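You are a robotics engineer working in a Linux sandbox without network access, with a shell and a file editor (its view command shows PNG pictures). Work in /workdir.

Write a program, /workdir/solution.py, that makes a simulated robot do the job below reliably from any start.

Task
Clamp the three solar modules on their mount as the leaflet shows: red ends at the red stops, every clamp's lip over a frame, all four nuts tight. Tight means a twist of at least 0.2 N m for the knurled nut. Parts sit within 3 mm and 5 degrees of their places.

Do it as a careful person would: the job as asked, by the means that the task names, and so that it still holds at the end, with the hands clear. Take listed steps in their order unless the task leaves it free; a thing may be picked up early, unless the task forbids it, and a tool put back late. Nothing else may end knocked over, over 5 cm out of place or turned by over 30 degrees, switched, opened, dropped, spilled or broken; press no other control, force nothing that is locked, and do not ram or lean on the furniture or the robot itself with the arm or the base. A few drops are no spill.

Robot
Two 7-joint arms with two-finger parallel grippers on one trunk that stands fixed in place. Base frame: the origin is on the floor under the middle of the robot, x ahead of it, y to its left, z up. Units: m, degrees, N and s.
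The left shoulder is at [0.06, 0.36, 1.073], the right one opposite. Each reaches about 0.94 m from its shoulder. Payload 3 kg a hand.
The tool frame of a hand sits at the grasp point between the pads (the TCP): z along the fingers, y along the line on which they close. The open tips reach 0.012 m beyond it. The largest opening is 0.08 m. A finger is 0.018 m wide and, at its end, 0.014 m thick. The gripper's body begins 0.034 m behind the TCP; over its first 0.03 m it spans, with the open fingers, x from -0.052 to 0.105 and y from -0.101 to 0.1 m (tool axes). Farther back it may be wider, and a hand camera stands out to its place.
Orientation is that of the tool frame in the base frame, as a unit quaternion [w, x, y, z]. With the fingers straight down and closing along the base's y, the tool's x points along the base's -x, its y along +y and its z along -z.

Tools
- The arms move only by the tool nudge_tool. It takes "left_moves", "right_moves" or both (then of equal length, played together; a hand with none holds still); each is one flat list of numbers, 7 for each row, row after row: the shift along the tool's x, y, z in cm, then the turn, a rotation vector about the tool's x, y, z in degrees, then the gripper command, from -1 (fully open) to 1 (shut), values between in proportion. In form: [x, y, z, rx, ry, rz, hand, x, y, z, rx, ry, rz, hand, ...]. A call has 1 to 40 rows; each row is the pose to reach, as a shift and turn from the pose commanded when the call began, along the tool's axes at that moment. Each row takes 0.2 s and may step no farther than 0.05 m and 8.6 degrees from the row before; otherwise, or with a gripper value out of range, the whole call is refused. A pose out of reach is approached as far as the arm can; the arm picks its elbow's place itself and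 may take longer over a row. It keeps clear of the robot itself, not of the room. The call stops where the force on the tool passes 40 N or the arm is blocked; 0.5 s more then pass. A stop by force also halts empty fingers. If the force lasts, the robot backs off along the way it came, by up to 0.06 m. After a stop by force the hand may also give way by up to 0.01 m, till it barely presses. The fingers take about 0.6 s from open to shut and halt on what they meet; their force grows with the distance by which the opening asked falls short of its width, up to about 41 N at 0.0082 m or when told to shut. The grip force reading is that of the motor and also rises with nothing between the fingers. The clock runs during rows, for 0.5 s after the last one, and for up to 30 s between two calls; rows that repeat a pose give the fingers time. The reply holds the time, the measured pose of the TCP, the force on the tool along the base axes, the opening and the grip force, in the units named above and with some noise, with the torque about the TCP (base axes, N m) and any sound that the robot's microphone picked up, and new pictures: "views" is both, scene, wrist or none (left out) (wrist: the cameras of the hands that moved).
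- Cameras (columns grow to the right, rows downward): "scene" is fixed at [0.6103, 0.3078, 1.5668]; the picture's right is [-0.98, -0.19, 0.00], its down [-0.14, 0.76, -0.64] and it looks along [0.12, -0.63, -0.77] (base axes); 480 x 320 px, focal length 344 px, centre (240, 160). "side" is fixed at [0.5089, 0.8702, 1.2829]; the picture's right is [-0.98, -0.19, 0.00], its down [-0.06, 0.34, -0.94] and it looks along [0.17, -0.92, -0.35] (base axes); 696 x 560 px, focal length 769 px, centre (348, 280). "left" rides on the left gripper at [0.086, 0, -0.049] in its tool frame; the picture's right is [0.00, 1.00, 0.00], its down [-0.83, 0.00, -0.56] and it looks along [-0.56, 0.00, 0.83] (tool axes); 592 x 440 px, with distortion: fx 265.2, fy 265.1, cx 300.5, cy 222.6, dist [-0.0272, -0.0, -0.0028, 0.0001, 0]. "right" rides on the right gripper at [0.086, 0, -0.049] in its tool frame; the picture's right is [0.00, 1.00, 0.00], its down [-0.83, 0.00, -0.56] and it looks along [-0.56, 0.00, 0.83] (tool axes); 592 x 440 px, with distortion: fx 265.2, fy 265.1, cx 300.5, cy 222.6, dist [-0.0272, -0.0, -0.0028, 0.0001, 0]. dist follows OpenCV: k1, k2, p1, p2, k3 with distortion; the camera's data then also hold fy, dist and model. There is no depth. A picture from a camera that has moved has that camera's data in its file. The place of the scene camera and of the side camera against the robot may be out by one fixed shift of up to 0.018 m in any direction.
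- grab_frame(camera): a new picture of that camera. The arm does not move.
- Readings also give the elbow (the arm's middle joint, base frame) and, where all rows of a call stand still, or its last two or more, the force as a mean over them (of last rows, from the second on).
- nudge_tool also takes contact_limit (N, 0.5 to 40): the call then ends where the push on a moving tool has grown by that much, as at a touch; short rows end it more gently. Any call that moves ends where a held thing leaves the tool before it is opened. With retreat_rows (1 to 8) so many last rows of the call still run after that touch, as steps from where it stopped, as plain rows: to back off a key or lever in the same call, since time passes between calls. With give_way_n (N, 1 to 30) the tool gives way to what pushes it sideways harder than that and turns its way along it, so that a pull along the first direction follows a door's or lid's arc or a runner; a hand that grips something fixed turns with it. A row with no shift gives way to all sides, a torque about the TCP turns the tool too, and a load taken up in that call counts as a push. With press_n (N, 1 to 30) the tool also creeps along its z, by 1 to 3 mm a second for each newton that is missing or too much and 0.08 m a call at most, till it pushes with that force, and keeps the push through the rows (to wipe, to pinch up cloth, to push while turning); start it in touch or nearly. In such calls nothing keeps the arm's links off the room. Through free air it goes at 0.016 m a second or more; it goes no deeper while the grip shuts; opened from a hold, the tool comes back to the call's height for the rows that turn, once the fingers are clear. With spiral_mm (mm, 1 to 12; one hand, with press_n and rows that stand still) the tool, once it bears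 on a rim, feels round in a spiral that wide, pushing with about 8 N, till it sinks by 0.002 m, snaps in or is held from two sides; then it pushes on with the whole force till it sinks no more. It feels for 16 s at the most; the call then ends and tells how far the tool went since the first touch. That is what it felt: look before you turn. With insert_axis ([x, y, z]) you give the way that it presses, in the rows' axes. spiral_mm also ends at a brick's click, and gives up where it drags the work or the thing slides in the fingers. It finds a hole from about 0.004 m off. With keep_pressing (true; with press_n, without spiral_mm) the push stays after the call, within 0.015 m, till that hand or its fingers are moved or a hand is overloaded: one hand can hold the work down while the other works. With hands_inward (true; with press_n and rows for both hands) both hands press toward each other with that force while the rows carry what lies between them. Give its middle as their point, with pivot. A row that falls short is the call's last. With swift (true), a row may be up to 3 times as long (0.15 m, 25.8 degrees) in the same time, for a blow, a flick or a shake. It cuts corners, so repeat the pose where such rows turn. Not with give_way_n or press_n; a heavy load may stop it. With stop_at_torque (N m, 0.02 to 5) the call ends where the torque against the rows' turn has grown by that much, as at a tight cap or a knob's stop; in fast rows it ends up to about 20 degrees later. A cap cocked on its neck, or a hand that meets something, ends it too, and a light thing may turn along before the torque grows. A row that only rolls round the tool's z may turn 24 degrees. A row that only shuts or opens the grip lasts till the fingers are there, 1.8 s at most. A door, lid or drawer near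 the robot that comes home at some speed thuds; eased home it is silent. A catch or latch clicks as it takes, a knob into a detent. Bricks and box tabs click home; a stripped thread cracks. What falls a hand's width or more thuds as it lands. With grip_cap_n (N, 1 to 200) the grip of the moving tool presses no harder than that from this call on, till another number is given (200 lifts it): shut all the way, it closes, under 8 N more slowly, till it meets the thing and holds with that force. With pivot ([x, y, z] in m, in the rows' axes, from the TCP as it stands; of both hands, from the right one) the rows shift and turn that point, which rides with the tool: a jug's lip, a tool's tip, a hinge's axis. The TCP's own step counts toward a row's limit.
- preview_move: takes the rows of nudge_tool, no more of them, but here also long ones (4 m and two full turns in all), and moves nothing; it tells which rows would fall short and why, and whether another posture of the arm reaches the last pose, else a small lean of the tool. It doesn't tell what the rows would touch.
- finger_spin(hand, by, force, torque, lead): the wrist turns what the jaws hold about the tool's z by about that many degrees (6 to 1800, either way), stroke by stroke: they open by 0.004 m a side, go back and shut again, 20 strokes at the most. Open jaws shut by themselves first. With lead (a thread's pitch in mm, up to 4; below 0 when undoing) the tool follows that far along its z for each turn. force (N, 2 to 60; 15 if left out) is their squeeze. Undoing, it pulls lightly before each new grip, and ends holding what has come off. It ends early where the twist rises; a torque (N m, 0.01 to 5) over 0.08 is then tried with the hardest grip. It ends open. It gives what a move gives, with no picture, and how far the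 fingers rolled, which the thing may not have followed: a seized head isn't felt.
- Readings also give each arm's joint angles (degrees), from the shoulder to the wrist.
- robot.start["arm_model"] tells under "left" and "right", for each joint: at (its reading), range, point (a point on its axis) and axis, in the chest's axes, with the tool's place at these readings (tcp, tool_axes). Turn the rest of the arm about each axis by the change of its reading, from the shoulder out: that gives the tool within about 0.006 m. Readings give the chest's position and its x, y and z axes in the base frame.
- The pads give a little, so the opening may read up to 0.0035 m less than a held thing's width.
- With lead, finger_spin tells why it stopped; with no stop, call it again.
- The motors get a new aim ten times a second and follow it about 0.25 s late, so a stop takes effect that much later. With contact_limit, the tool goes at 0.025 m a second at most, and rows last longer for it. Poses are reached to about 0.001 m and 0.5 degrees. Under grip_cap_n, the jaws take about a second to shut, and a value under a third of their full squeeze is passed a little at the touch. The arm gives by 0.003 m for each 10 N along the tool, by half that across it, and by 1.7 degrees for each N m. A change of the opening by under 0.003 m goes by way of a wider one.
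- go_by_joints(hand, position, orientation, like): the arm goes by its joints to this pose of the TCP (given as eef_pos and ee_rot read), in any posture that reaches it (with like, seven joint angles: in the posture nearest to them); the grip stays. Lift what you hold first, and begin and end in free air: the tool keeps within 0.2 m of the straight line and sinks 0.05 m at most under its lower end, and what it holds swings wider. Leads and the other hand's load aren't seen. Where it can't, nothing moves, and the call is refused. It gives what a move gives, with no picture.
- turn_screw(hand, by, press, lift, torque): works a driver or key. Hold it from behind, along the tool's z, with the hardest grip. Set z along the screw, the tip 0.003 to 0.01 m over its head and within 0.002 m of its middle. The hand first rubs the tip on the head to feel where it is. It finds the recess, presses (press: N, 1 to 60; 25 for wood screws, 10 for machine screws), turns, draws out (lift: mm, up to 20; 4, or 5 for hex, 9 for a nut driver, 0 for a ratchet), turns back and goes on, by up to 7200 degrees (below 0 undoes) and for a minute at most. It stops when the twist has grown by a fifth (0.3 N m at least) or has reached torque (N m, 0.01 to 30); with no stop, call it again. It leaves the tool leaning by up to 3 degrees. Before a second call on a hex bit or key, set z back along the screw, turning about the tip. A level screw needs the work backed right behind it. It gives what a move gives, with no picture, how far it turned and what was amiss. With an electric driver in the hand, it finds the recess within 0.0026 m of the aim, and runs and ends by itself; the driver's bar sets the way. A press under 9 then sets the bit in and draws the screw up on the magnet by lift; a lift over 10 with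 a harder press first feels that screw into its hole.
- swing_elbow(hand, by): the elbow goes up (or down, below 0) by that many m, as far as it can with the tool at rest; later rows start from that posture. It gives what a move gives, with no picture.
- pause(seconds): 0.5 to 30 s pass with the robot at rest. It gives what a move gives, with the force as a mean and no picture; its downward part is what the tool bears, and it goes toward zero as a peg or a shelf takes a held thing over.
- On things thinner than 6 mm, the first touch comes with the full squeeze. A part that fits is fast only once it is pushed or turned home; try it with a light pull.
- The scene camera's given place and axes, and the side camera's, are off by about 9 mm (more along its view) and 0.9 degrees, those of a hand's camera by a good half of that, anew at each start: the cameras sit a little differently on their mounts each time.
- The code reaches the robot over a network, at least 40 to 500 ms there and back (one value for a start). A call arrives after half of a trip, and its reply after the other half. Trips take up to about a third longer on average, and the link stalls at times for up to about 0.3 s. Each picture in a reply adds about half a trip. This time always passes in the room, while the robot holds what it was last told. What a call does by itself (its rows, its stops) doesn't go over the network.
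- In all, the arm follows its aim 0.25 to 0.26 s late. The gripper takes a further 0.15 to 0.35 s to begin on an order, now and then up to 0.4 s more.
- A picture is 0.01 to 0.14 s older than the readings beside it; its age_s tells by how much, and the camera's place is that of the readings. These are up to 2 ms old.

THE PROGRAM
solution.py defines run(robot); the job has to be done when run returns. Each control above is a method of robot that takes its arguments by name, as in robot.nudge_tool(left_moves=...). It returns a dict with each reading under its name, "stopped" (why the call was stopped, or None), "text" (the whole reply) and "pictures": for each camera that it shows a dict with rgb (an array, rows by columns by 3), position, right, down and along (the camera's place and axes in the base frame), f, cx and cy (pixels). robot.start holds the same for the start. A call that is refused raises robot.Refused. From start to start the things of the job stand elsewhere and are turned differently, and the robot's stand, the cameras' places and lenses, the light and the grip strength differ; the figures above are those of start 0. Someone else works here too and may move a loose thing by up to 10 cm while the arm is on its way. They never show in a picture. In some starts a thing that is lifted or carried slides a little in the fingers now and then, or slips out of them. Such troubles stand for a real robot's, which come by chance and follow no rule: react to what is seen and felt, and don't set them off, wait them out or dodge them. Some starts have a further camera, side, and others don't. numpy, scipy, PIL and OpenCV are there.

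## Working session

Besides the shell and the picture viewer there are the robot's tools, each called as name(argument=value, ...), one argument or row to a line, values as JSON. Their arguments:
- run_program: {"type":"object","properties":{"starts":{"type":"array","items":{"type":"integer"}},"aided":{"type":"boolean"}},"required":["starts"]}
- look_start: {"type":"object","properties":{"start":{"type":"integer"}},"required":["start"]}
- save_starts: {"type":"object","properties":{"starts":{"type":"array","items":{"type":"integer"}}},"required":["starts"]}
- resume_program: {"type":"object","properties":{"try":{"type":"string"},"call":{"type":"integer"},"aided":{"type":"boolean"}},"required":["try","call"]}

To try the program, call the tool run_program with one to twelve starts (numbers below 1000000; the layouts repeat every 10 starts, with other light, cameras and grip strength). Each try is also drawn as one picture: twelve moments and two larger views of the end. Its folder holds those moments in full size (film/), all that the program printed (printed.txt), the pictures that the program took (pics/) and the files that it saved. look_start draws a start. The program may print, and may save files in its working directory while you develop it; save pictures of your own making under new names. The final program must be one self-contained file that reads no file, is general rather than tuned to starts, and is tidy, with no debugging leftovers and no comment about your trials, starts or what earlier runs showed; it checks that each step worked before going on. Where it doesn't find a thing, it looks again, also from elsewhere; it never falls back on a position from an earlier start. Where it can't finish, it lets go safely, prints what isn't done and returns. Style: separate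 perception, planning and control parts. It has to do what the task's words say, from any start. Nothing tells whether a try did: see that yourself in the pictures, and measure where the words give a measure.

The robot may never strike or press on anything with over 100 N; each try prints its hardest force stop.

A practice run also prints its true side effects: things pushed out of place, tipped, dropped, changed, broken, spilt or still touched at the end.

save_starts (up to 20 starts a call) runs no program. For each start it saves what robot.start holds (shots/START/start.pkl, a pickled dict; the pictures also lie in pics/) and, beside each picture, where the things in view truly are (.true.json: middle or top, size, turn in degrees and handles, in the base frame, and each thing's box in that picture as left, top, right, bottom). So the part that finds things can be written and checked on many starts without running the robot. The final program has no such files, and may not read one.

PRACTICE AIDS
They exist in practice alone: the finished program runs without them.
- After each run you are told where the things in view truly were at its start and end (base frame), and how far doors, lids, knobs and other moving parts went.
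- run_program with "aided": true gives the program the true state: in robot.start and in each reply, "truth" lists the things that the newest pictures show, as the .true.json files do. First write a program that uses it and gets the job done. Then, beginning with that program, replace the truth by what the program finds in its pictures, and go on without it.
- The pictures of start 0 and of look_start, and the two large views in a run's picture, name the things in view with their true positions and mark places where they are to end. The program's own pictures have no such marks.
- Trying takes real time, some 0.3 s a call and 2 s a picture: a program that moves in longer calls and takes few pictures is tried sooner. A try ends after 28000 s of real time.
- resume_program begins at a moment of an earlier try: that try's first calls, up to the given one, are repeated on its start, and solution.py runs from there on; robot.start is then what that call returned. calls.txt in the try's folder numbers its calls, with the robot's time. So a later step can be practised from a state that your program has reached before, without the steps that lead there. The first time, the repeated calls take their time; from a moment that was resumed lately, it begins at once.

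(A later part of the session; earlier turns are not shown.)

View /workdir/view/a.png

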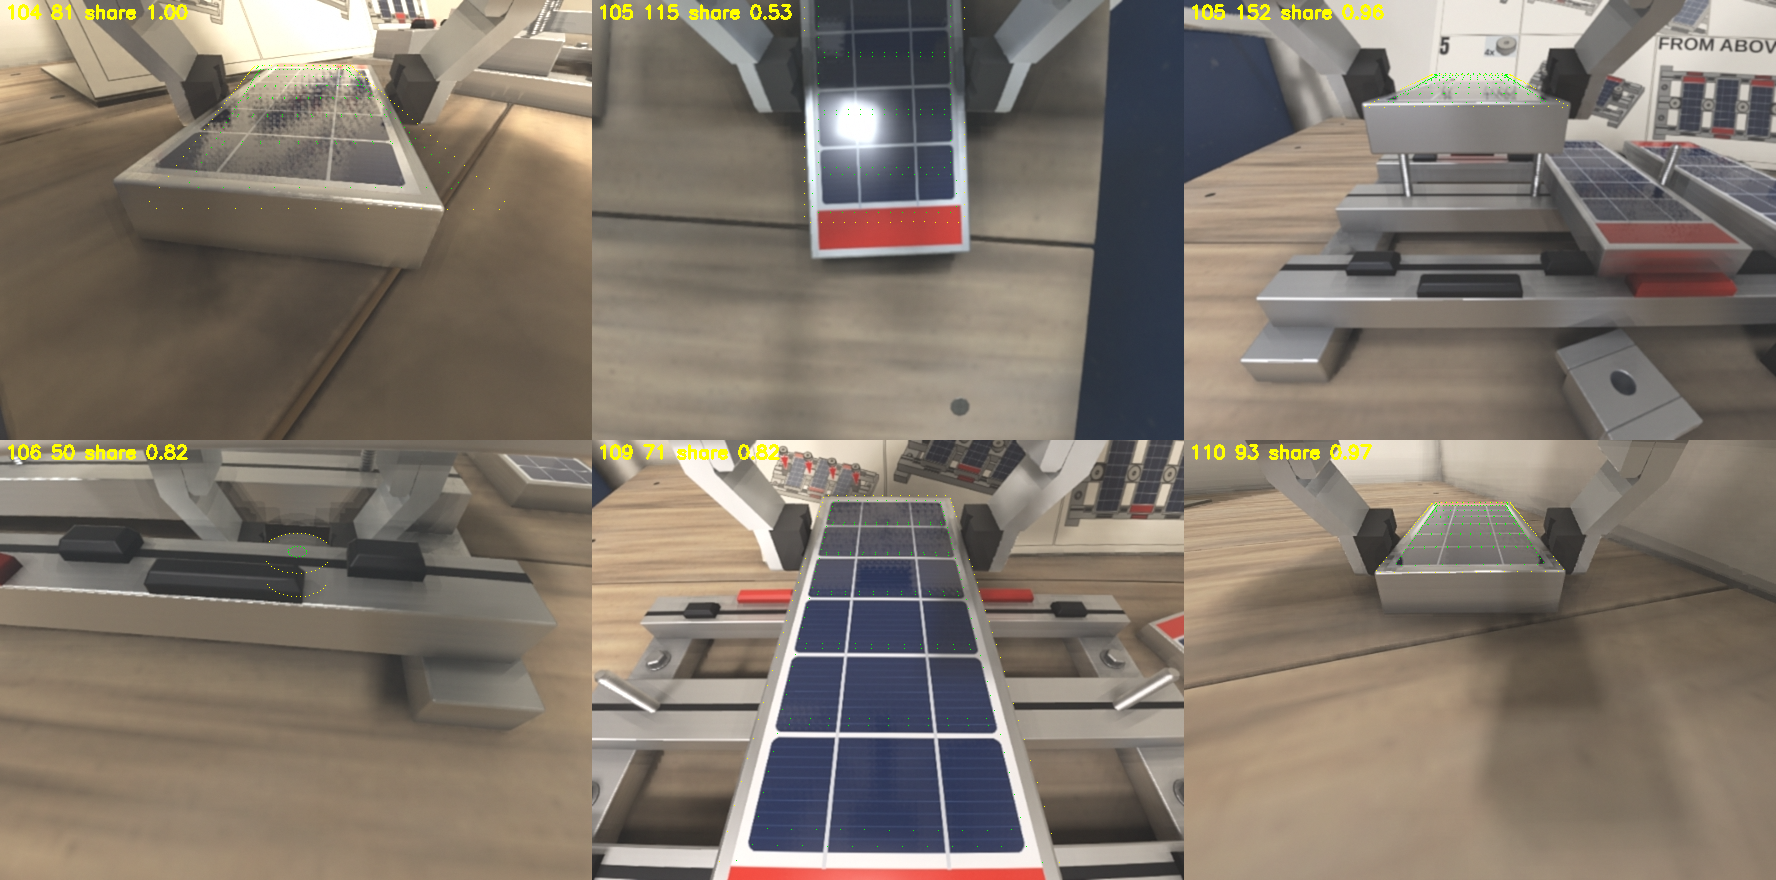

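```bash
cd /workdir; wc -l src/*.py dev/*.py; cat dev/build.sh; cat src/a_head.py src/b_models.py
```

```text
   258 src/a_head.py
   133 src/b_models.py
   276 src/c_view.py
   212 src/d_find.py
    43 src/e_check.py
   395 src/f_plan.py
   184 src/g_arm.py
   263 src/h_job.py
    39 dev/ba.py
    47 dev/base.py
    70 dev/collect.py
    12 dev/common.py
    35 dev/geo.py
    28 dev/lg.py
    25 dev/m1.py
    39 dev/m2.py
    80 dev/recorder.py
    13 dev/show.py
    13 dev/showlog.py
    16 dev/t_block.py
     8 dev/t_block2.py
    15 dev/t_ch.py
    17 dev/t_end.py
    11 dev/t_ev.py
    22 dev/t_far.py
    24 dev/t_find.py
    23 dev/t_held.py
     7 dev/t_held2.py
    30 dev/t_ik.py
    13 dev/t_left.py
    18 dev/t_map.py
    14 dev/t_mid.py
    15 dev/t_mod0.py
    23 dev/t_mount0.py
    10 dev/t_mount1.py
    57 dev/t_mount2.py
    17 dev/t_noise.py
     9 dev/t_noise2.py
    10 dev/t_nut.py
    42 dev/t_parts.py
    31 dev/t_plan.py
     5 dev/t_prof.py
    17 dev/t_slide.py
    26 dev/x1.py
    14 dev/x_room.py
    37 dev/xh.py
  2696 total
#!/bin/bash
cd /workdir; cat src/[a-z]_*.py > solution.py
if [ "$1" != final ]; then cat dev/recorder.py >> solution.py; fi
python -m py_compile solution.py && rm -rf __pycache__ && wc -l solution.py
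"""Clamps three solar modules on their mount.

The file has four parts:
  geometry    poses, convex solids and the measures of the kit and of the hand
  perception  finds the mount, the room and the parts in the hand cameras' pictures
  planning    chooses grasps, free spots and carrying heights
  control     moves the arms, feels each step home and checks it
Lengths are in metres and angles in degrees.
"""
import copy
import itertools
from dataclasses import dataclass
from functools import cache, cached_property

import cv2
import numpy as np
from scipy.spatial import ConvexHull
from scipy.spatial.transform import Rotation

# ============================================================================
# Geometry
# ============================================================================

UP = np.array([0.0, 0.0, 1.0])
FINGERS_DOWN = np.diag([-1.0, 1.0, -1.0])
FAR_APART = 0.04


def rotation(vector):
    return Rotation.from_rotvec(vector, degrees=True).as_matrix()


def rotation_vector(matrix):
    return Rotation.from_matrix(matrix).as_rotvec(degrees=True)


def about_x(angle):
    return rotation([angle, 0, 0])


def about_y(angle):
    return rotation([0, angle, 0])


def about_z(angle):
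    return rotation([0, 0, angle])


def unit(vectors):
    return vectors / np.maximum(np.linalg.norm(vectors, axis=-1, keepdims=True), 1e-12)


def wrap(angle, period=360):
    return (angle + period / 2) % period - period / 2


class Pose:
    """A rigid frame: its origin p and its axes, the columns of R."""

    def __init__(self, p=(0, 0, 0), R=np.eye(3)):
        self.p = np.array(p, float)
        self.R = np.array(R, float)

    def __matmul__(self, other):
        return Pose(self.place(other.p), self.R @ other.R)

    def inverse(self):
        return Pose(-self.R.T @ self.p, self.R.T)

    def place(self, points):
        return np.asarray(points, float) @ self.R.T + self.p

    def local(self, points):
        return (np.asarray(points, float) - self.p) @ self.R

    def shifted(self, shift):
        return Pose(self.p + shift, self.R)

    def raised(self, height):
        return self.shifted(height * UP)

    def nudged(self, step):
        """Shifted by step[:3] and turned about its origin by step[3:], in the parent's axes."""
        return Pose(self.p + step[:3], rotation(step[3:]) @ self.R)

    def apart(self, other):
        """The distance and the angle between two poses."""
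        return np.linalg.norm(self.p - other.p), np.linalg.norm(rotation_vector(self.R.T @ other.R))

    @property
    def yaw(self):
        return np.degrees(np.arctan2(self.R[1, 0], self.R[0, 0]))

    @property
    def tilt(self):
        return np.degrees(np.arccos(np.clip(self.R[2, 2], -1, 1)))


class Solid:
    """A convex body."""

    def __init__(self, corners):
        self.corners = np.array(corners, float)
        self.hull = ConvexHull(self.corners)
        self.planes = np.unique(self.hull.equations.round(7), axis=0)

    def distance(self, points):
        """How far points lie outside its farthest face; below 0 inside."""
        return (points @ self.planes[:, :3].T + self.planes[:, 3]).max(-1)

    def hides(self, points, eye, grown):
        at_point = points @ self.planes[:, :3].T + self.planes[:, 3] - grown
        rate = self.planes[:, :3] @ eye + self.planes[:, 3] - grown - at_point
        crossing = -at_point / np.where(np.abs(rate) < 1e-12, 1e-12, rate)
        enter = np.where(rate < 0, crossing, 0).max(1)
        leave = np.where(rate >= 0, crossing, 1).min(1)
        return np.maximum(enter, 0) < np.minimum(leave, 1)

    def edges(self):
        """Each edge: its ends and the outward normals of the two faces that meet in it."""
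        normals = self.hull.equations[:, :3]
        for i, face in enumerate(self.hull.simplices):
            for k, j in enumerate(self.hull.neighbors[i]):
                if j > i and normals[i] @ normals[j] < 0.9999:
                    start, end = self.corners[np.delete(face, k)]
                    yield start, end, normals[i], normals[j]


class Solids(list):
    """Convex bodies in one frame."""

    @cached_property
    def planes(self):
        most = max(len(solid.planes) for solid in self)
        return np.array([np.resize(solid.planes, (most, 4)) for solid in self])

    @cached_property
    def corners(self):
        most = max(len(solid.corners) for solid in self)
        return np.array([np.resize(solid.corners, (most, 3)) for solid in self])

    def placed(self, pose):
        return Solids(Solid(pose.place(solid.corners)) for solid in self)

    def gap(self, others, pose):
        """The least gap to other solids that stand at this pose, never overrated; below 0 where they may cut."""
        points = pose.place(others.corners)
        middles = points.mean(1)
        radii = np.linalg.norm(points - middles[:, None], axis=-1).max(1)
        rough = (self.planes[..., :3] @ middles.T + self.planes[..., 3:]).max(1) - radii
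        mine, theirs = np.nonzero(rough < FAR_APART)
        if not len(mine):
            return FAR_APART

        def beyond(planes, corners):
            return ((planes[..., :3] @ corners.transpose(0, 2, 1)).min(2) + planes[..., 3]).max(1)

        return np.maximum(beyond(self.planes[mine], points[theirs]),
                          beyond(others.planes[theirs], pose.local(self.corners[mine]))).min()

    def near(self, middle, radius):
        """For each solid and face, whether that face fails to part the solid from a ball."""
        return self.planes[..., :3] @ middle + self.planes[..., 3] < radius

    def hides(self, points, eye, grown=-0.0001):
        hidden = np.zeros(len(points), bool)
        if len(points):
            middle = points.mean(0)
            between = self.near(middle, np.linalg.norm(points - middle, axis=1).max() + grown) | self.near(eye, grown)
            for i in np.flatnonzero(between.all(1)):
                hidden |= self[i].hides(points, eye, grown)
        return hidden


def corners(x, y, z):
    return np.array(list(itertools.product(x, y, z)), float)


def span(middle, width):
    return middle - width / 2, middle + width / 2


def box(x, y, z):
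    return Solid(corners(x, y, z))


def ring(radius, z, sides=24, middle=(0, 0)):
    angles = np.arange(sides) * 2 * np.pi / sides
    return np.c_[middle[0] + radius * np.cos(angles), middle[1] + radius * np.sin(angles), np.full(sides, z)]


def disc(radius, z, sides=24, middle=(0, 0)):
    return Solid(np.vstack([ring(radius, level, sides, middle) for level in z]))


def rectangle(x, y, z):
    return np.array([[x[0], y[0], z], [x[1], y[0], z], [x[1], y[1], z], [x[0], y[1], z]])


DARK, EITHER, BRIGHT = -1, 0, 1


class Shape:
    """Solids, with the points along their edges and markings at which a picture shows a step.

    Each point has a tangent, the normals of the two faces that meet there, the direction into each
    face, the shade expected on the inner side and a weight. Creases show between two visible faces;
    other edges show only in the outline.
    """

    def __init__(self, spacing):
        self.spacing = spacing
        self.solids = Solids()
        self.rows = []

    def add_line(self, start, end, normals, inwards, shade, crease, weight):
        length = np.linalg.norm(end - start)
        count = max(1, round(length / self.spacing))
        for share in (np.arange(count) + 0.5) / count:
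            self.rows.append(np.r_[start + share * (end - start), (end - start) / length, normals[0], normals[1],
                                   inwards[0], inwards[1], shade, crease, weight])

    def add_solid(self, solid, shade=EITHER, top=1.0, rest=1.0, top_creases=True):
        """The edges of its top face weigh `top`, the others `rest`."""
        self.solids.append(solid)
        highest = solid.corners[:, 2].max()
        for start, end, *normals in solid.edges():
            normals.sort(key=lambda normal: -normal[2])
            on_top = min(start[2], end[2]) > highest - 1e-6
            inwards = [np.cross(normal, unit(end - start)) for normal in normals]
            inwards = [way * -np.sign(way @ other) for way, other in zip(inwards, normals[::-1])]
            weight = top if on_top else rest
            if weight and np.linalg.norm(end - start) > 0.0008:
                self.add_line(start, end, normals, inwards, shade, on_top and top_creases, weight)

    def add_mark(self, outline, shade, weight=1.0, sides=None, normal=UP):
        """A flat patch whose inside has this shade; `sides` picks some of its sides."""
        middle = outline.mean(0)
        for i in sides or range(len(outline)):
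            start, end = outline[i], outline[(i + 1) % len(outline)]
            inward = np.cross(normal, unit(end - start))
            inward *= np.sign(inward @ (middle - start))
            self.add_line(start, end, [normal] * 2, [inward] * 2, shade, True, weight)

    @cached_property
    def table(self):
        return np.array(self.rows)

    def seen_from(self, eye):
        """Points, tangents, inward directions, shades and weights of the edges that show from the eye."""
        rows = self.table
        sight = unit(eye - rows[:, :3])
        first = np.sum(sight * rows[:, 6:9], 1) > 0
        second = np.sum(sight * rows[:, 9:12], 1) > 0
        rows[~first, 12:15] = rows[~first, 15:18]
        rows = rows[(first != second) | (first & second & (rows[:, 19] > 0))]
        rows = rows[~self.solids.hides(rows[:, :3], eye)]
        return rows[:, :3], rows[:, 3:6], rows[:, 12:15], rows[:, 18], rows[:, 20]


# The mount's frame lies in the middle of the rails' top, with y along the rails.
PITCH = 0.075
SLOTS = PITCH * np.array([-1, 0, 1])
STUDS = PITCH * np.array([-1.5, -0.5, 0.5, 1.5])
RAIL_HEIGHT, RAIL_LENGTH = 0.030, 0.2995
RAILS = ((-0.0788, -0.055), (-0.016, 0.016), (0.055, 0.0788))
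GROOVES, GROOVE_WIDTH = (-0.063, 0.0, 0.063), 0.0037
SPACER_SIZE = (0.0096, 0.018)
STOP_X, STOP_SIZE = 0.0747, (0.0076, 0.0355)
BLOCK_HEIGHT = 0.006
STUD_HEIGHT = 0.031
LEAFLET_WIDTH = 0.43


def block(x, y, size):
    """A spacer or a stop, bevelled at its top."""
    bevel = 0.0022
    foot = corners(span(x, size[0]), span(y, size[1]), (0, BLOCK_HEIGHT - bevel))
    top = corners(span(x, size[0] - 2 * bevel), span(y, size[1] - 2 * bevel), [BLOCK_HEIGHT])
    return Solid(np.vstack([foot, top]))


def mount_shape():
    shape = Shape(0.004)
    length = span(0, RAIL_LENGTH)
    for rail, groove in zip(RAILS, GROOVES):
        shape.add_solid(box(rail, length, (-0.016, 0)), top=0.3, rest=0)
        ends = np.r_[length[0], np.ravel([span(y, 0.022) for y in STUDS]), length[1]]
        for piece in ends.reshape(-1, 2):
            shape.add_mark(rectangle(span(groove, GROOVE_WIDTH), piece, 0.00025), DARK, sides=(1, 3))
    shape.spacing = 0.002
    for side in (-1, 1):
        blocks = [block(side * GROOVES[2], y, SPACER_SIZE) for y in STUDS]
        for solid in blocks + [block(side * STOP_X, y, STOP_SIZE) for y in SLOTS]:
            shape.add_solid(solid, DARK, top_creases=False)
    shape.solids += [disc(0.0028, (0, STUD_HEIGHT), 8, (0, y)) for y in STUDS]
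    shape.solids += [box(span(0, 0.182), span(y, 0.026), (-RAIL_HEIGHT, -0.016)) for y in (-0.141, 0.141)]
    return shape


MOUNT = mount_shape()


# A part's frame lies in its top face, at its hole or middle; x points to the red end or to a lip.
MODULE_SIZE = (0.140, 0.055, 0.014)
RED_BAND = ((0.0536, 0.0667), span(0, 0.0488))
CLAMP_BODY, CLAMP_LENGTH, LIP_END, LIP_THICKNESS = 0.0177, 0.0277, 0.0159, 0.0035
NUT_RADIUS, NUT_HEAD, NUT_COLLAR = 0.0125, 0.010, 0.0065


def module_shape():
    shape = Shape(0.004)
    shape.add_solid(box(span(0, 0.1397), span(0, 0.0547), (-MODULE_SIZE[2], -0.0003)), top=0.5, rest=0)
    for i in range(6):
        cell = rectangle(span(-0.05555 + i * 0.01956, 0.0181), span(0, 0.045), 0.0001)
        shape.add_mark(cell, DARK, sides=(0, 2))
        shape.add_mark(cell, DARK, 0.3, sides=(1, 3))
    shape.add_mark(rectangle(*RED_BAND, 0.0001), DARK)
    return shape


def mid_clamp_shape(height):
    shape = Shape(0.0015)
    length = span(0, CLAMP_LENGTH)
    shape.add_solid(box((-LIP_END, LIP_END), length, (-LIP_THICKNESS, 0)), rest=0.2)
    shape.add_solid(box(span(0, CLAMP_BODY), length, (-height, -LIP_THICKNESS)), top=0, rest=0.2)
    shape.add_mark(ring(0.0037, 0, 20), DARK, 2)
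    return shape


def end_clamp_shape(height):
    shape = Shape(0.0015)
    length = span(0, CLAMP_LENGTH)
    shape.add_solid(box((-CLAMP_BODY / 2, LIP_END), length, (-LIP_THICKNESS, 0)), DARK, top_creases=False)
    shape.add_solid(box(span(0, CLAMP_BODY), length, (-height, -LIP_THICKNESS)), DARK, top=0, rest=0.7)
    shape.add_mark(ring(0.0037, 0, 20), DARK, 1.5)
    return shape


def nut_shape(height):
    shape = Shape(0.0015)
    shape.add_solid(disc(NUT_RADIUS, (-NUT_HEAD, -0.0005)), top=0, rest=0.2)
    shape.solids.append(disc(NUT_COLLAR, (-height, -NUT_HEAD), 12))
    shape.add_mark(ring(0.01213, 0, 48), EITHER)
    shape.add_mark(ring(0.0033, 0, 20), DARK, 2)
    return shape


@dataclass(eq=False)
class Kind:
    name: str
    count: int
    shape: Shape
    height: float
    period: float  # the turn after which it looks the same; 0 for a round thing
    mistaken_turns: tuple  # turns after which it looks nearly the same
    good_fit: float  # the least agreement with a picture at which it is taken to be there
    grip_depth: float  # how far the fingertips reach below its top

    @cached_property
    def bounds(self):
        """Middle and size of the box around it."""
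        points = self.shape.solids.corners.reshape(-1, 3)
        return (points.min(0) + points.max(0)) / 2, np.ptp(points, axis=0)


MODULE = Kind("solar module", 3, module_shape(), MODULE_SIZE[2], 360, (180,), 0.52, 0.010)
MID_CLAMP = Kind("mid clamp", 2, mid_clamp_shape(0.0147), 0.015, 180, (90,), 0.60, 0.0065)
END_CLAMP = Kind("end clamp", 2, end_clamp_shape(0.0177), 0.018, 360, (90, 180, 270), 0.50, 0.009)
NUT = Kind("knurled nut", 4, nut_shape(0.017), 0.017, 0, (), 0.62, 0.011)
KINDS = (MODULE, MID_CLAMP, END_CLAMP, NUT)

# The hand, in the tool frame.
FINGER_WIDTH, TIP_LENGTH, WIDEST_OPENING = 0.018, 0.012, 0.08
HAND_BODY = Solids([
    Solid(np.vstack([corners(span(0, 0.046), span(0, 0.204), [-0.033]),
                     corners(span(0, 0.062), span(0, 0.206), [-0.065]),
                     corners(span(0, 0.064), span(0, 0.190), [-0.110])])),
    box((-0.054, -0.020), span(0, 0.036), (-0.085, -0.037)),
    box((0.020, 0.108), span(0, 0.046), (-0.105, -0.041)),
    disc(0.052, (-0.290, -0.105), 8)])


def finger_solids(opening):
    solids = Solids()
    for side in (-1, 1):
        levels = [corners(span(0, width), side * (opening / 2 + np.array(y)), [z]) for z, width, y in (
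            (TIP_LENGTH, FINGER_WIDTH, (0, 0.013)), (-0.006, 0.019, (0, 0.016)), (-0.020, 0.021, (0.006, 0.026)),
            (-0.040, 0.024, (0.0, 0.030)))]
        solids += [Solid(np.vstack(pair)) for pair in zip(levels, levels[1:])]
    return solids
```

```bash
cd /workdir; cat src/c_view.py src/d_find.py
```

```text
# ============================================================================
# Perception
# ============================================================================

class Camera:
    """A hand camera: its given pose in the tool frame, and the error of that as a shift and a turn."""

    def __init__(self, picture, tool):
        axes = np.array([picture["right"], picture["down"], picture["along"]], float).T
        self.given = tool.inverse() @ Pose(picture["position"], Rotation.from_matrix(axes).as_matrix())
        self.wood = None
        self.correct(np.zeros(6))

    def correct(self, error):
        self.error = error
        self.pose = self.given @ Pose().nudged(error)


def sample(image, pixels):
    flat = np.ascontiguousarray(pixels.reshape(-1, 2), np.float32)
    count = len(flat)
    grid = np.zeros((count // 1024 + 1, 1024, 2), np.float32)
    grid.reshape(-1, 2)[:count] = flat
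    values = cv2.remap(image, grid, None, cv2.INTER_LINEAR, borderMode=cv2.BORDER_REPLICATE)
    return values.reshape((-1,) + image.shape[2:])[:count].reshape(pixels.shape[:-1] + image.shape[2:])


class View:
    """One picture of a hand camera, with the tool's pose and opening at that moment."""

    def __init__(self, picture, camera, tool, opening):
        self.rgb = np.asarray(picture["rgb"], np.float32)
        self.camera, self.tool, self.opening = camera, tool, opening
        self.focal = np.array([picture["f"], picture.get("fy", picture["f"])])
        self.centre = np.array([picture["cx"], picture["cy"]])
        self.distortion = np.array(picture.get("dist", np.zeros(5)), float)
        self.size = np.array(self.rgb.shape[1::-1])
        self.fingers = finger_solids(opening)

    @property
    def pose(self):
        return self.tool @ self.camera.pose

    def project(self, points):
        """Pixels of points in the base frame; far outside the picture for those that are not in front."""
        local = self.pose.local(points)
        depth = np.maximum(local[..., 2], 1e-3)
        x, y = local[..., 0] / depth, local[..., 1] / depth
        k1, k2, p1, p2, k3 = self.distortion
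        r2 = np.minimum(x * x + y * y, 3.0)
        radial = 1 + r2 * (k1 + r2 * (k2 + r2 * k3))
        bent = np.stack([x * radial + 2 * p1 * x * y + p2 * (r2 + 2 * x * x),
                         y * radial + 2 * p2 * x * y + p1 * (r2 + 2 * y * y)], -1)
        return np.clip(bent * self.focal + self.centre, -2000, 2000)

    def inside(self, pixels, border=3):
        return np.all((pixels >= border) & (pixels < self.size - border - 1), -1)

    @cached_property
    def tones(self):
        """Brightness and two colour differences, lightly smoothed."""
        red, green, blue = np.moveaxis(self.rgb, -1, 0)
        grey = cv2.GaussianBlur(0.15 * red + 0.7 * green + 0.15 * blue, (0, 0), 0.5)
        return np.dstack([grey, cv2.GaussianBlur(0.9 * (red - blue), (0, 0), 0.8),
                          cv2.GaussianBlur(0.4 * (red - green), (0, 0), 0.8)])

    @cached_property
    def warmth(self):
        """Redness against blueness: high on wood, low on metal, whatever the light."""
        smooth = np.log(cv2.GaussianBlur(self.rgb, (0, 0), 0.8) + 6)
        return smooth[..., 0] - smooth[..., 2]

    def shows(self, points, screens=()):
        """Which of these points lie in the picture, and behind neither the fingers nor the screens."""
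        free = np.full(self.rgb.shape[:2], 255, np.uint8)
        for solids, frame in ((self.fingers, self.tool), *screens):
            for solid in solids:
                hull = cv2.convexHull(self.project(frame.place(solid.corners)).round().astype(np.int32))
                cv2.fillConvexPoly(free, hull, 0)
        pixels = self.project(points)
        return self.inside(pixels) & (sample(cv2.erode(free, np.ones((3, 3))), pixels) > 250)

    def sharpness(self, points):
        """Grows with the pixels that a level patch at each point covers."""
        sight = self.pose.p - points
        return (sight[..., 2] / np.linalg.norm(sight, axis=-1) ** 3 / 20) ** 2


class Outline:
    """The edges of a shape at a pose as one view should show them."""

    def __init__(self, view, shape, pose, screens=()):
        eye = view.pose.p
        points, tangents, inwards, shades, weights = shape.seen_from(pose.local(eye))
        placed = pose.place(points)
        pixels = view.project(placed)
        along = view.project(pose.place(points + 1e-4 * tangents)) - pixels
        across = unit(along)[:, ::-1] * [1, -1]
        inward = np.sum(across * (view.project(pose.place(points + 1e-4 * inwards)) - pixels), 1)
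        keep = view.inside(pixels) & (np.abs(inward) > 1e-6)
        keep &= ~view.fingers.hides(view.tool.local(placed), view.tool.local(eye), 0.001)
        for solids, frame in screens:
            keep &= ~solids.hides(frame.local(placed), frame.local(eye), 0.0003)
        self.view = view
        self.share = weights[keep].sum() / max(weights.sum(), 1e-9)
        self.points, self.pixels, self.shades, self.weights = points[keep], pixels[keep], shades[keep], weights[keep]
        self.normals = (across * np.sign(inward)[:, None])[keep]

    def steps(self, reach, shift=0.0):
        """Offsets along the normals, and how clear a step of the expected shade each point has there."""
        offsets = np.arange(-reach - 1, reach + 1.01, 0.5)
        lines = (self.pixels + shift)[:, None] + offsets[:, None] * self.normals[:, None]
        sideways = (self.normals[:, ::-1] * [1, -1])[:, None]
        tones = sum(sample(self.view.tones, lines + k * sideways) for k in (-1, 0, 1)) / 3
        rise = tones[:, 2:] - tones[:, :-2]
        level = tones[..., 0].mean(1, keepdims=True) + 25
        signed = np.maximum(rise[..., 0] * self.shades[:, None], 0)
        size = np.where(self.shades[:, None] == EITHER, np.linalg.norm(rise, axis=-1), signed)
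        return offsets[1:-1], size / level

    def match(self, reach, shift=0.0):
        """The pixel of the best step near each point, and how clear that step is."""
        offsets, size = self.steps(reach, shift)
        middle = size[:, 1:-1]
        peaks = np.where((middle >= size[:, :-2]) & (middle >= size[:, 2:]), middle, 0)
        best = np.argmax(np.sqrt(peaks) * np.exp(-0.5 * (offsets[1:-1] / reach) ** 2), 1)
        rows = np.arange(len(best))
        before, here, after = (size[rows, best + k] for k in range(3))
        fine = np.clip(0.5 * (before - after) / np.minimum(before - 2 * here + after, -1e-9), -0.5, 0.5)
        offset = offsets[best + 1] + 0.5 * fine
        return self.pixels + shift + offset[:, None] * self.normals, clearness(peaks[rows, best])


def clearness(step, half=0.04):
    return step ** 2 / (step ** 2 + half ** 2)


def robust_fit(misses, weights, sizes, loose, spread, gone=0.0):
    """The step that makes the misses (pixels) small.

    `sizes` are its units; `loose` tells how far it may well lead, together with the way already gone.
    """
    step = np.zeros(len(sizes))
    first = misses(step)
    slopes = np.array([(misses(0.01 * delta) - first) / 0.01 for delta in np.diag(sizes)]).T
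    pull = np.diag((np.asarray(sizes) / loose) ** 2)
    for scale in (4, 2, 1, 1, 1):
        trust = weights / (1 + ((first + slopes @ step) / (scale * spread)) ** 2) / spread ** 2
        step = -np.linalg.solve(slopes.T @ (slopes * trust[:, None]) + pull, slopes.T @ (first * trust) + pull @ (gone / sizes))
    return step * sizes


class Grid:
    """A level raster in a frame: rows along its x, columns along its y."""

    def __init__(self, frame, x, y, cell):
        self.frame, self.cell = frame, cell
        self.x, self.y = np.arange(*x, cell), np.arange(*y, cell)

    def points(self, z=0.0):
        x, y = np.meshgrid(self.x, self.y, indexing="ij")
        return self.frame.place(np.dstack([x, y, np.full(x.shape, z)]))

    def point(self, row, column, z=0.0):
        return self.frame.place([self.x[0] + row * self.cell, self.y[0] + column * self.cell, z])


def band_pass(image, fine, coarse):
    return cv2.GaussianBlur(image, (0, 0), fine) - cv2.GaussianBlur(image, (0, 0), coarse)


def mount_pattern(yaw, cell):
    """The rails' tops from above: light, with dark lines, spacers and stops."""
    points = Grid(Pose(R=about_z(-yaw)), span(0, 0.2), span(0, 0.32), cell / 2).points()
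    x, y = np.abs(points[..., 0]), np.abs(points[..., 1])
    from_slot = np.abs(wrap(y, PITCH))
    rails = (y < RAIL_LENGTH / 2) & ((x < RAILS[1][1]) | ((x > RAILS[2][0]) & (x < RAILS[2][1])))
    lines = (x < GROOVE_WIDTH / 2) | (np.abs(x - GROOVES[2]) < GROOVE_WIDTH / 2)
    spacers = (np.abs(x - GROOVES[2]) < SPACER_SIZE[0] / 2) & (from_slot > (PITCH - SPACER_SIZE[1]) / 2)
    stops = (np.abs(x - STOP_X) < STOP_SIZE[0] / 2) & (from_slot < STOP_SIZE[1] / 2) & (y < STUDS[-1])
    pattern = np.where(rails, np.where(lines | spacers | stops, -1, 1), 0.3).astype(np.float32)
    return band_pass(cv2.resize(pattern, None, fx=0.5, fy=0.5, interpolation=cv2.INTER_AREA), 0.7, 5)


def rough_mount(view):
    """Where the mount's pattern matches a wide view best, and how well."""
    cell = 0.002
    grid = Grid(Pose(), (0.5, 1.1), (-0.65, 0.4), cell)
    green = np.log(view.rgb[..., 1] + 20)
    patterns = [(yaw, mount_pattern(yaw, cell)) for yaw in range(-24, 25, 3)]
    best = (-1, None)
    for z in np.arange(0.71, 0.84, 0.012):
        image = band_pass(sample(green, view.project(grid.points(z))), 0.7, 5)
        image += np.random.default_rng(0).normal(0, 0.02, image.shape).astype(np.float32)
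        for yaw, pattern in patterns:
            _, score, _, (column, row) = cv2.minMaxLoc(cv2.matchTemplate(image, pattern, cv2.TM_CCOEFF_NORMED))
            if score > best[0]:
                middle = grid.point(row + pattern.shape[0] / 2, column + pattern.shape[1] / 2, z)
                best = (score, Pose(middle, about_z(yaw)))
    return best[::-1]


def best_shift(outline, reach):
    """The shift in the picture, up to `reach` pixels, that lays an outline best on what is there, and its score."""
    offsets, size = outline.steps(1.5 * reach)
    clear = clearness(cv2.blur(size.astype(np.float32), (3, 1)), 0.08) * outline.weights[:, None]
    shifts = np.array(list(itertools.product(np.arange(-reach, reach + 1), repeat=2)), float)
    columns = np.round((shifts @ outline.normals.T - offsets[0]) / 0.5).astype(int)
    scores = clear[np.arange(len(clear)), columns].sum(1) / outline.weights.sum()
    return shifts[np.argmax(scores)], scores.max()


def misses_of(outlines, matches, pose):
    return np.concatenate([np.sum((outline.view.project(pose.place(outline.points)) - found) * outline.normals, 1)
                           for outline, (found, _) in zip(outlines, matches)])


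def weights_of(outlines, matches):
    return np.concatenate([outline.weights * clear for outline, (_, clear) in zip(outlines, matches)])


def calibrate(views, mount, mount_known=False, screens=()):
    """Fits the error of the views' camera, and the mount's pose unless it is known.

    Returns that pose and the share of the mount's edges that were found in their places.
    """
    camera = views[0].camera
    sizes = np.array([0.001] * 3 + [0.2] * 3 + [0.001] * 3 + [0.2])
    loose = np.array([0.003] * 3 + [0.3] * 3 + [1e-7 if mount_known else 0.01] * 3 + [1e-5 if mount_known else 2])
    for search, reach in ((18, 4), (8, 3), (0, 3), (0, 2), (0, 2)):
        outlines = [Outline(view, MOUNT, mount, screens) for view in views]
        outlines = [outline for outline in outlines if outline.share > 0.2]
        if not outlines:
            return mount, 0.0
        matches = [outline.match(reach, best_shift(outline, search)[0] if search else 0.0) for outline in outlines]
        error = camera.error

        def misses(step):
            camera.correct(error + step[:6])
            return misses_of(outlines, matches, mount.nudged(np.r_[step[6:9], 0, 0, step[9]]))

        step = robust_fit(misses, weights_of(outlines, matches), sizes, loose, 0.15 * reach)
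        left = misses(step)
        mount = mount.nudged(np.r_[step[6:9], 0, 0, step[9]])
    return mount, np.sum(weights_of(outlines, matches) * (np.abs(left) < 0.8)) / sum(o.weights.sum() for o in outlines)


POSE_UNITS = np.array([0.001] * 3 + [2.0] * 3)
LYING_FLAT = np.array([0.01, 0.01, 0.0003, 1e-3, 1e-3, 30])


def agreement(outlines, half=0.04):
    """The share of the outlines at which the pictures show a step, from 0 to 1."""
    total = sum(outline.weights.sum() for outline in outlines)
    found = 0.0
    for outline in outlines:
        _, size = outline.steps(2.5)
        here = size[:, 4:7].max(1)
        found += np.sum(outline.weights * clearness(here, half) * here / (size.max(1) + 1e-6))
    return found / max(total, 1e-9)


def fit_pose(views, shape, pose, loose=LYING_FLAT, reaches=(4, 3, 2, 2), screens=()):
    """The pose near the given one at which a shape's edges lie on the pictures', and their agreement."""
    gone = np.zeros(6)
    for reach in (*reaches, None):
        outlines = [Outline(view, shape, pose, screens) for view in views]
        outlines = [outline for outline in outlines if outline.share > 0.25]
        if not outlines or reach is None:
            return pose, agreement(outlines)
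        matches = [outline.match(reach) for outline in outlines]
        step = robust_fit(lambda step: misses_of(outlines, matches, pose.nudged(step)),
                          0.3 * weights_of(outlines, matches), POSE_UNITS, loose, 0.2 * reach, gone)
        pose, gone = pose.nudged(step), gone + step


@dataclass(eq=False)
class Part:
    kind: Kind
    pose: Pose
    score: float = 1.0

    @property
    def body(self):
        return self.kind.shape.solids, self.pose

    @property
    def middle(self):
        return self.pose.place(self.kind.bounds[0])

    @property
    def credible(self):
        return self.score > self.kind.good_fit


@dataclass
class Table:
    """The table top: its frame under the mount's middle, its limits in that frame, and the leaflet's foot."""
    frame: Pose
    near: float
    right: float
    left: float
    leaflet: Pose

    def bare(self, points, margin=0.0):
        """Which points lie over the top, and not behind the leaflet's foot."""
        x, y, _ = np.moveaxis(self.frame.local(points), -1, 0)
        back, aside, _ = np.moveaxis(self.leaflet.local(points), -1, 0)
        covered = (back > -margin) & (np.abs(aside) < LEAFLET_WIDTH / 2 + margin + 0.3 * np.maximum(back, 0))
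        return (x > self.near + margin) & (y > self.right + margin) & (y < self.left - margin) & ~covered


WOOD_TO_METAL = 0.22


def learn_wood(views, mount):
    """Notes how warm the table's wood looks to the views' camera."""
    points = Grid(mount, (-0.22, -0.10), (-0.3, 0.3), 0.005).points(-RAIL_HEIGHT)
    views[0].camera.wood = np.median(np.concatenate(
        [sample(view.warmth, view.project(points))[view.shows(points)] for view in views]))


def strangeness(views, points, screens=()):
    """For each point, how unlike wood it looks (0 to 1) in the views that show it, and whether any does."""
    total, weight = 0.0, 1e-9
    for view in views:
        cold = (view.camera.wood - sample(view.warmth, view.project(points))) / WOOD_TO_METAL
        sharp = view.shows(points, screens) * view.sharpness(points)
        total, weight = total + sharp * np.clip(np.maximum(cold, -cold - 0.8), 0, 1), weight + sharp
    return (total / weight).astype(np.float32), (weight > 0.003).astype(np.float32)


def stand_out(strange, seen, inner, outer):
    """How much stranger a patch is than the band around it, for each place of the patch."""
    def mean(mask):
        mask = mask.astype(np.float32) / mask.sum()
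        cover = cv2.filter2D(seen, -1, mask, borderType=cv2.BORDER_CONSTANT)
        return cv2.filter2D(strange * seen, -1, mask, borderType=cv2.BORDER_CONSTANT) / (cover + 0.05), cover
    (patch, cover), (band, _) = mean(inner), mean(outer & ~inner)
    return (patch - band) * (cover > 0.4)


def turned_patch(yaw, size, cell):
    """The x and y of a square raster's cells, in axes turned by the yaw."""
    half = np.ceil(size / cell / 2) * cell
    return np.moveaxis(Grid(Pose(R=about_z(-yaw)), *[(-half, half + cell / 2)] * 2, cell).points()[..., :2], -1, 0)


def find_table(views, mount):
    grid = Grid(mount.raised(-RAIL_HEIGHT), (-0.44, 0.40), (-0.70, 0.60), 0.004)
    strange, seen = strangeness(views, grid.points(), [(MOUNT.solids, mount)])
    wooden = (0.3 - np.minimum(strange, 0.6)) * seen
    across = np.cumsum(np.percentile(wooden[(grid.x > -0.26) & (grid.x < 0.08)], 80, axis=0) - 0.05)
    right, left = grid.y[np.argmin(np.where(grid.y < 0, across, np.inf))], grid.y[np.argmax(across)]
    near = grid.x[np.argmin(np.cumsum(wooden[grid.x < -0.1][:, (grid.y > right) & (grid.y < left)].sum(1)))]
    seen *= (grid.x[:, None] > RAILS[2][1]) & (grid.y > right) & (grid.y < left)
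    best = (-np.inf, None)
    for yaw in np.arange(-30, 31, 1.5):
        back, aside = turned_patch(yaw, LEAFLET_WIDTH + 0.1, grid.cell)
        sheet = (back > 0) & (back < 0.03) & (np.abs(aside) < LEAFLET_WIDTH / 2)
        around = (np.abs(back) < 0.03) & (np.abs(aside) < LEAFLET_WIDTH / 2 + 0.04)
        scores = cv2.filter2D(-wooden * seen, -1, 2.0 * sheet - around, borderType=cv2.BORDER_CONSTANT)
        _, score, _, (column, row) = cv2.minMaxLoc(scores)
        if score > best[0]:
            best = (score, Pose(grid.point(row, column), grid.frame.R @ about_z(yaw)))
    return Table(grid.frame, near, right, left, best[1])


def red_sides(views, mount):
    """For each slot, the side (1 or -1 along the mount's x) of its red stop; 0 where that doesn't show."""
    def redness(side, y):
        points = mount.place([[side * STOP_X, y + along, BLOCK_HEIGHT] for along in np.linspace(-0.012, 0.012, 7)])
        colours = np.vstack([sample(view.rgb, view.project(points))[view.shows(points)] for view in views])
        return np.median(np.log((colours[:, 0] + 10) / (colours[:, 1] + 10))) if len(colours) else np.nan
    leads = [redness(1, y) - redness(-1, y) for y in SLOTS]
    return [int(lead > 0.2) - int(lead < -0.2) for lead in leads]


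def peaks(scores, least, apart, most):
    scores = scores.copy()
    for _ in range(most):
        _, score, _, (column, row) = cv2.minMaxLoc(scores)
        if score < least:
            return
        yield row, column
        cv2.circle(scores, (column, row), apart, 0, -1)


def sharpest(views, point, screens=(), most=3):
    showing = [view for view in views if view.shows(point[None], screens)[0]]
    return sorted(showing, key=lambda view: -view.sharpness(point))[:most]


def slide_into_place(view, shape, pose, reach, screens=()):
    """The pose moved level by up to `reach` to where its outline fits the picture best, and that fit."""
    outline = Outline(view, shape, pose, screens)
    if outline.share < 0.25:
        return pose, 0.0
    slopes = (view.project(pose.p + 0.001 * np.eye(3)[:2]) - view.project(pose.p)).T / 0.001
    shift, score = best_shift(outline, int(np.clip(reach * np.linalg.norm(slopes, 2), 3, 24)))
    return pose.shifted(np.r_[np.linalg.solve(slopes, shift), 0]), score


def best_part(views, kind, poses, reach, screens=(), loose=LYING_FLAT, tries=2):
    """The best fit of a kind of part that starts from any of these poses."""
    slid = sorted((slide_into_place(views[0], kind.shape, pose, reach, screens) for pose in poses), key=lambda s: -s[1])
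    fits = [fit_pose(views, kind.shape, pose, loose, screens=screens) for pose, _ in slid[:tries]]
    best, middle = max(fits, key=lambda fit: fit[1])[0], Pose(kind.bounds[0])
    for turn in kind.mistaken_turns:
        turned = best @ middle @ Pose(R=about_z(turn)) @ middle.inverse()
        fits.append(fit_pose(views, kind.shape, turned, loose, screens=screens))
    return Part(kind, *max(fits, key=lambda fit: fit[1]))


def looks_black(views, pose):
    """Whether a small part's top is far darker than what lies around it."""
    def grey(view, radius):
        return np.median(sample(view.tones, view.project(pose.place(ring(radius, 0))))[:, 0])
    return min(grey(view, 0.007) / grey(view, 0.04) for view in views) < 0.62


def find_modules(views, grid, strange, seen, screens):
    yaws = np.arange(0, 180, 6)
    scores = []
    for yaw in yaws:
        x, y = np.abs(turned_patch(yaw, 0.18, grid.cell))
        inner, outer = ((x < MODULE_SIZE[0] / 2 + rim) & (y < MODULE_SIZE[1] / 2 + rim) for rim in (0, 0.012))
        scores.append(stand_out(strange, seen, inner, outer))
    for row, column in peaks(np.max(scores, 0), 0.5, 25, 6):
        middle = grid.point(row, column, MODULE.height)
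        yaw = grid.frame.yaw + yaws[np.argmax([score[row, column] for score in scores])]
        near = sharpest(views, middle, screens)
        poses = [Pose(middle, about_z(yaw + flip + turn)) for flip in (0, 180) for turn in (-3, 0, 3)]
        if near:
            yield best_part(near, MODULE, poses, 0.008, screens)


def small_part_at(views, foot, screens):
    """The clamp or nut that fits best on this spot of the table."""
    black = looks_black(views, Pose(foot + NUT.height * UP))
    found = []
    for kind in (END_CLAMP, NUT) if black else (MID_CLAMP, NUT):
        poses = [Pose(foot + kind.height * UP, about_z(yaw)) for yaw in np.arange(0, max(kind.period, 1), 12)]
        found.append(best_part(views, kind, poses, 0.007, screens))
    return max(found, key=lambda part: part.score)


def find_small_parts(views, grid, strange, seen, screens):
    radius = np.hypot(*turned_patch(0, 0.05, grid.cell))
    for row, column in peaks(stand_out(strange, seen, radius < 0.013, radius < 0.024), 0.2, 10, 16):
        near = sharpest(views, grid.point(row, column, NUT.height), screens)
        if near:
            yield small_part_at(near, grid.point(row, column), screens)


def without_shadows(grid, strange, seen):
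    """The shadow between the rails is the same all along them; only what differs from it counts there."""
    strange = strange.copy()
    along = np.abs(grid.y) < RAIL_LENGTH / 2
    for row in np.flatnonzero(np.abs(grid.x) < RAILS[2][1]):
        values = strange[row, along & (seen[row] > 0)]
        if len(values) > 25:
            usual = np.median(values)
            strange[row, along] = np.clip((strange[row, along] - usual) / (1.1 - usual), 0, 1)
            seen[row, along] *= usual < 0.8
    return strange


def find_parts(views, table, mount, others=(), middle=(0, 0), extent=0.6):
    """The parts that lie on the table, up to `extent` from `middle` in its frame, besides the known `others`."""
    x = max(middle[0] - extent, table.near), min(middle[0] + extent, 0.3)
    y = max(middle[1] - extent, table.right), min(middle[1] + extent, table.left)
    grid = Grid(table.frame, x, y, 0.002)
    screens = [(MOUNT.solids, mount)]
    points = grid.points(0.014)
    strange, seen = strangeness(views, points, screens + [part.body for part in others])
    seen *= table.bare(points, 0.008)
    strange = without_shadows(grid, strange, seen)
    modules = [part for part in find_modules(views, grid, strange, seen, screens) if part.credible]
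    for part in modules:
        seen *= part.body[0][0].distance(part.pose.local(grid.points(0.01))) > 0.003
    parts = []
    for part in sorted(modules + list(find_small_parts(views, grid, strange, seen, screens)), key=lambda p: -p.score):
        if part.credible and all(np.linalg.norm(part.pose.p - kept.pose.p) > 0.018 for kept in parts):
            parts.append(part)
    return parts
```

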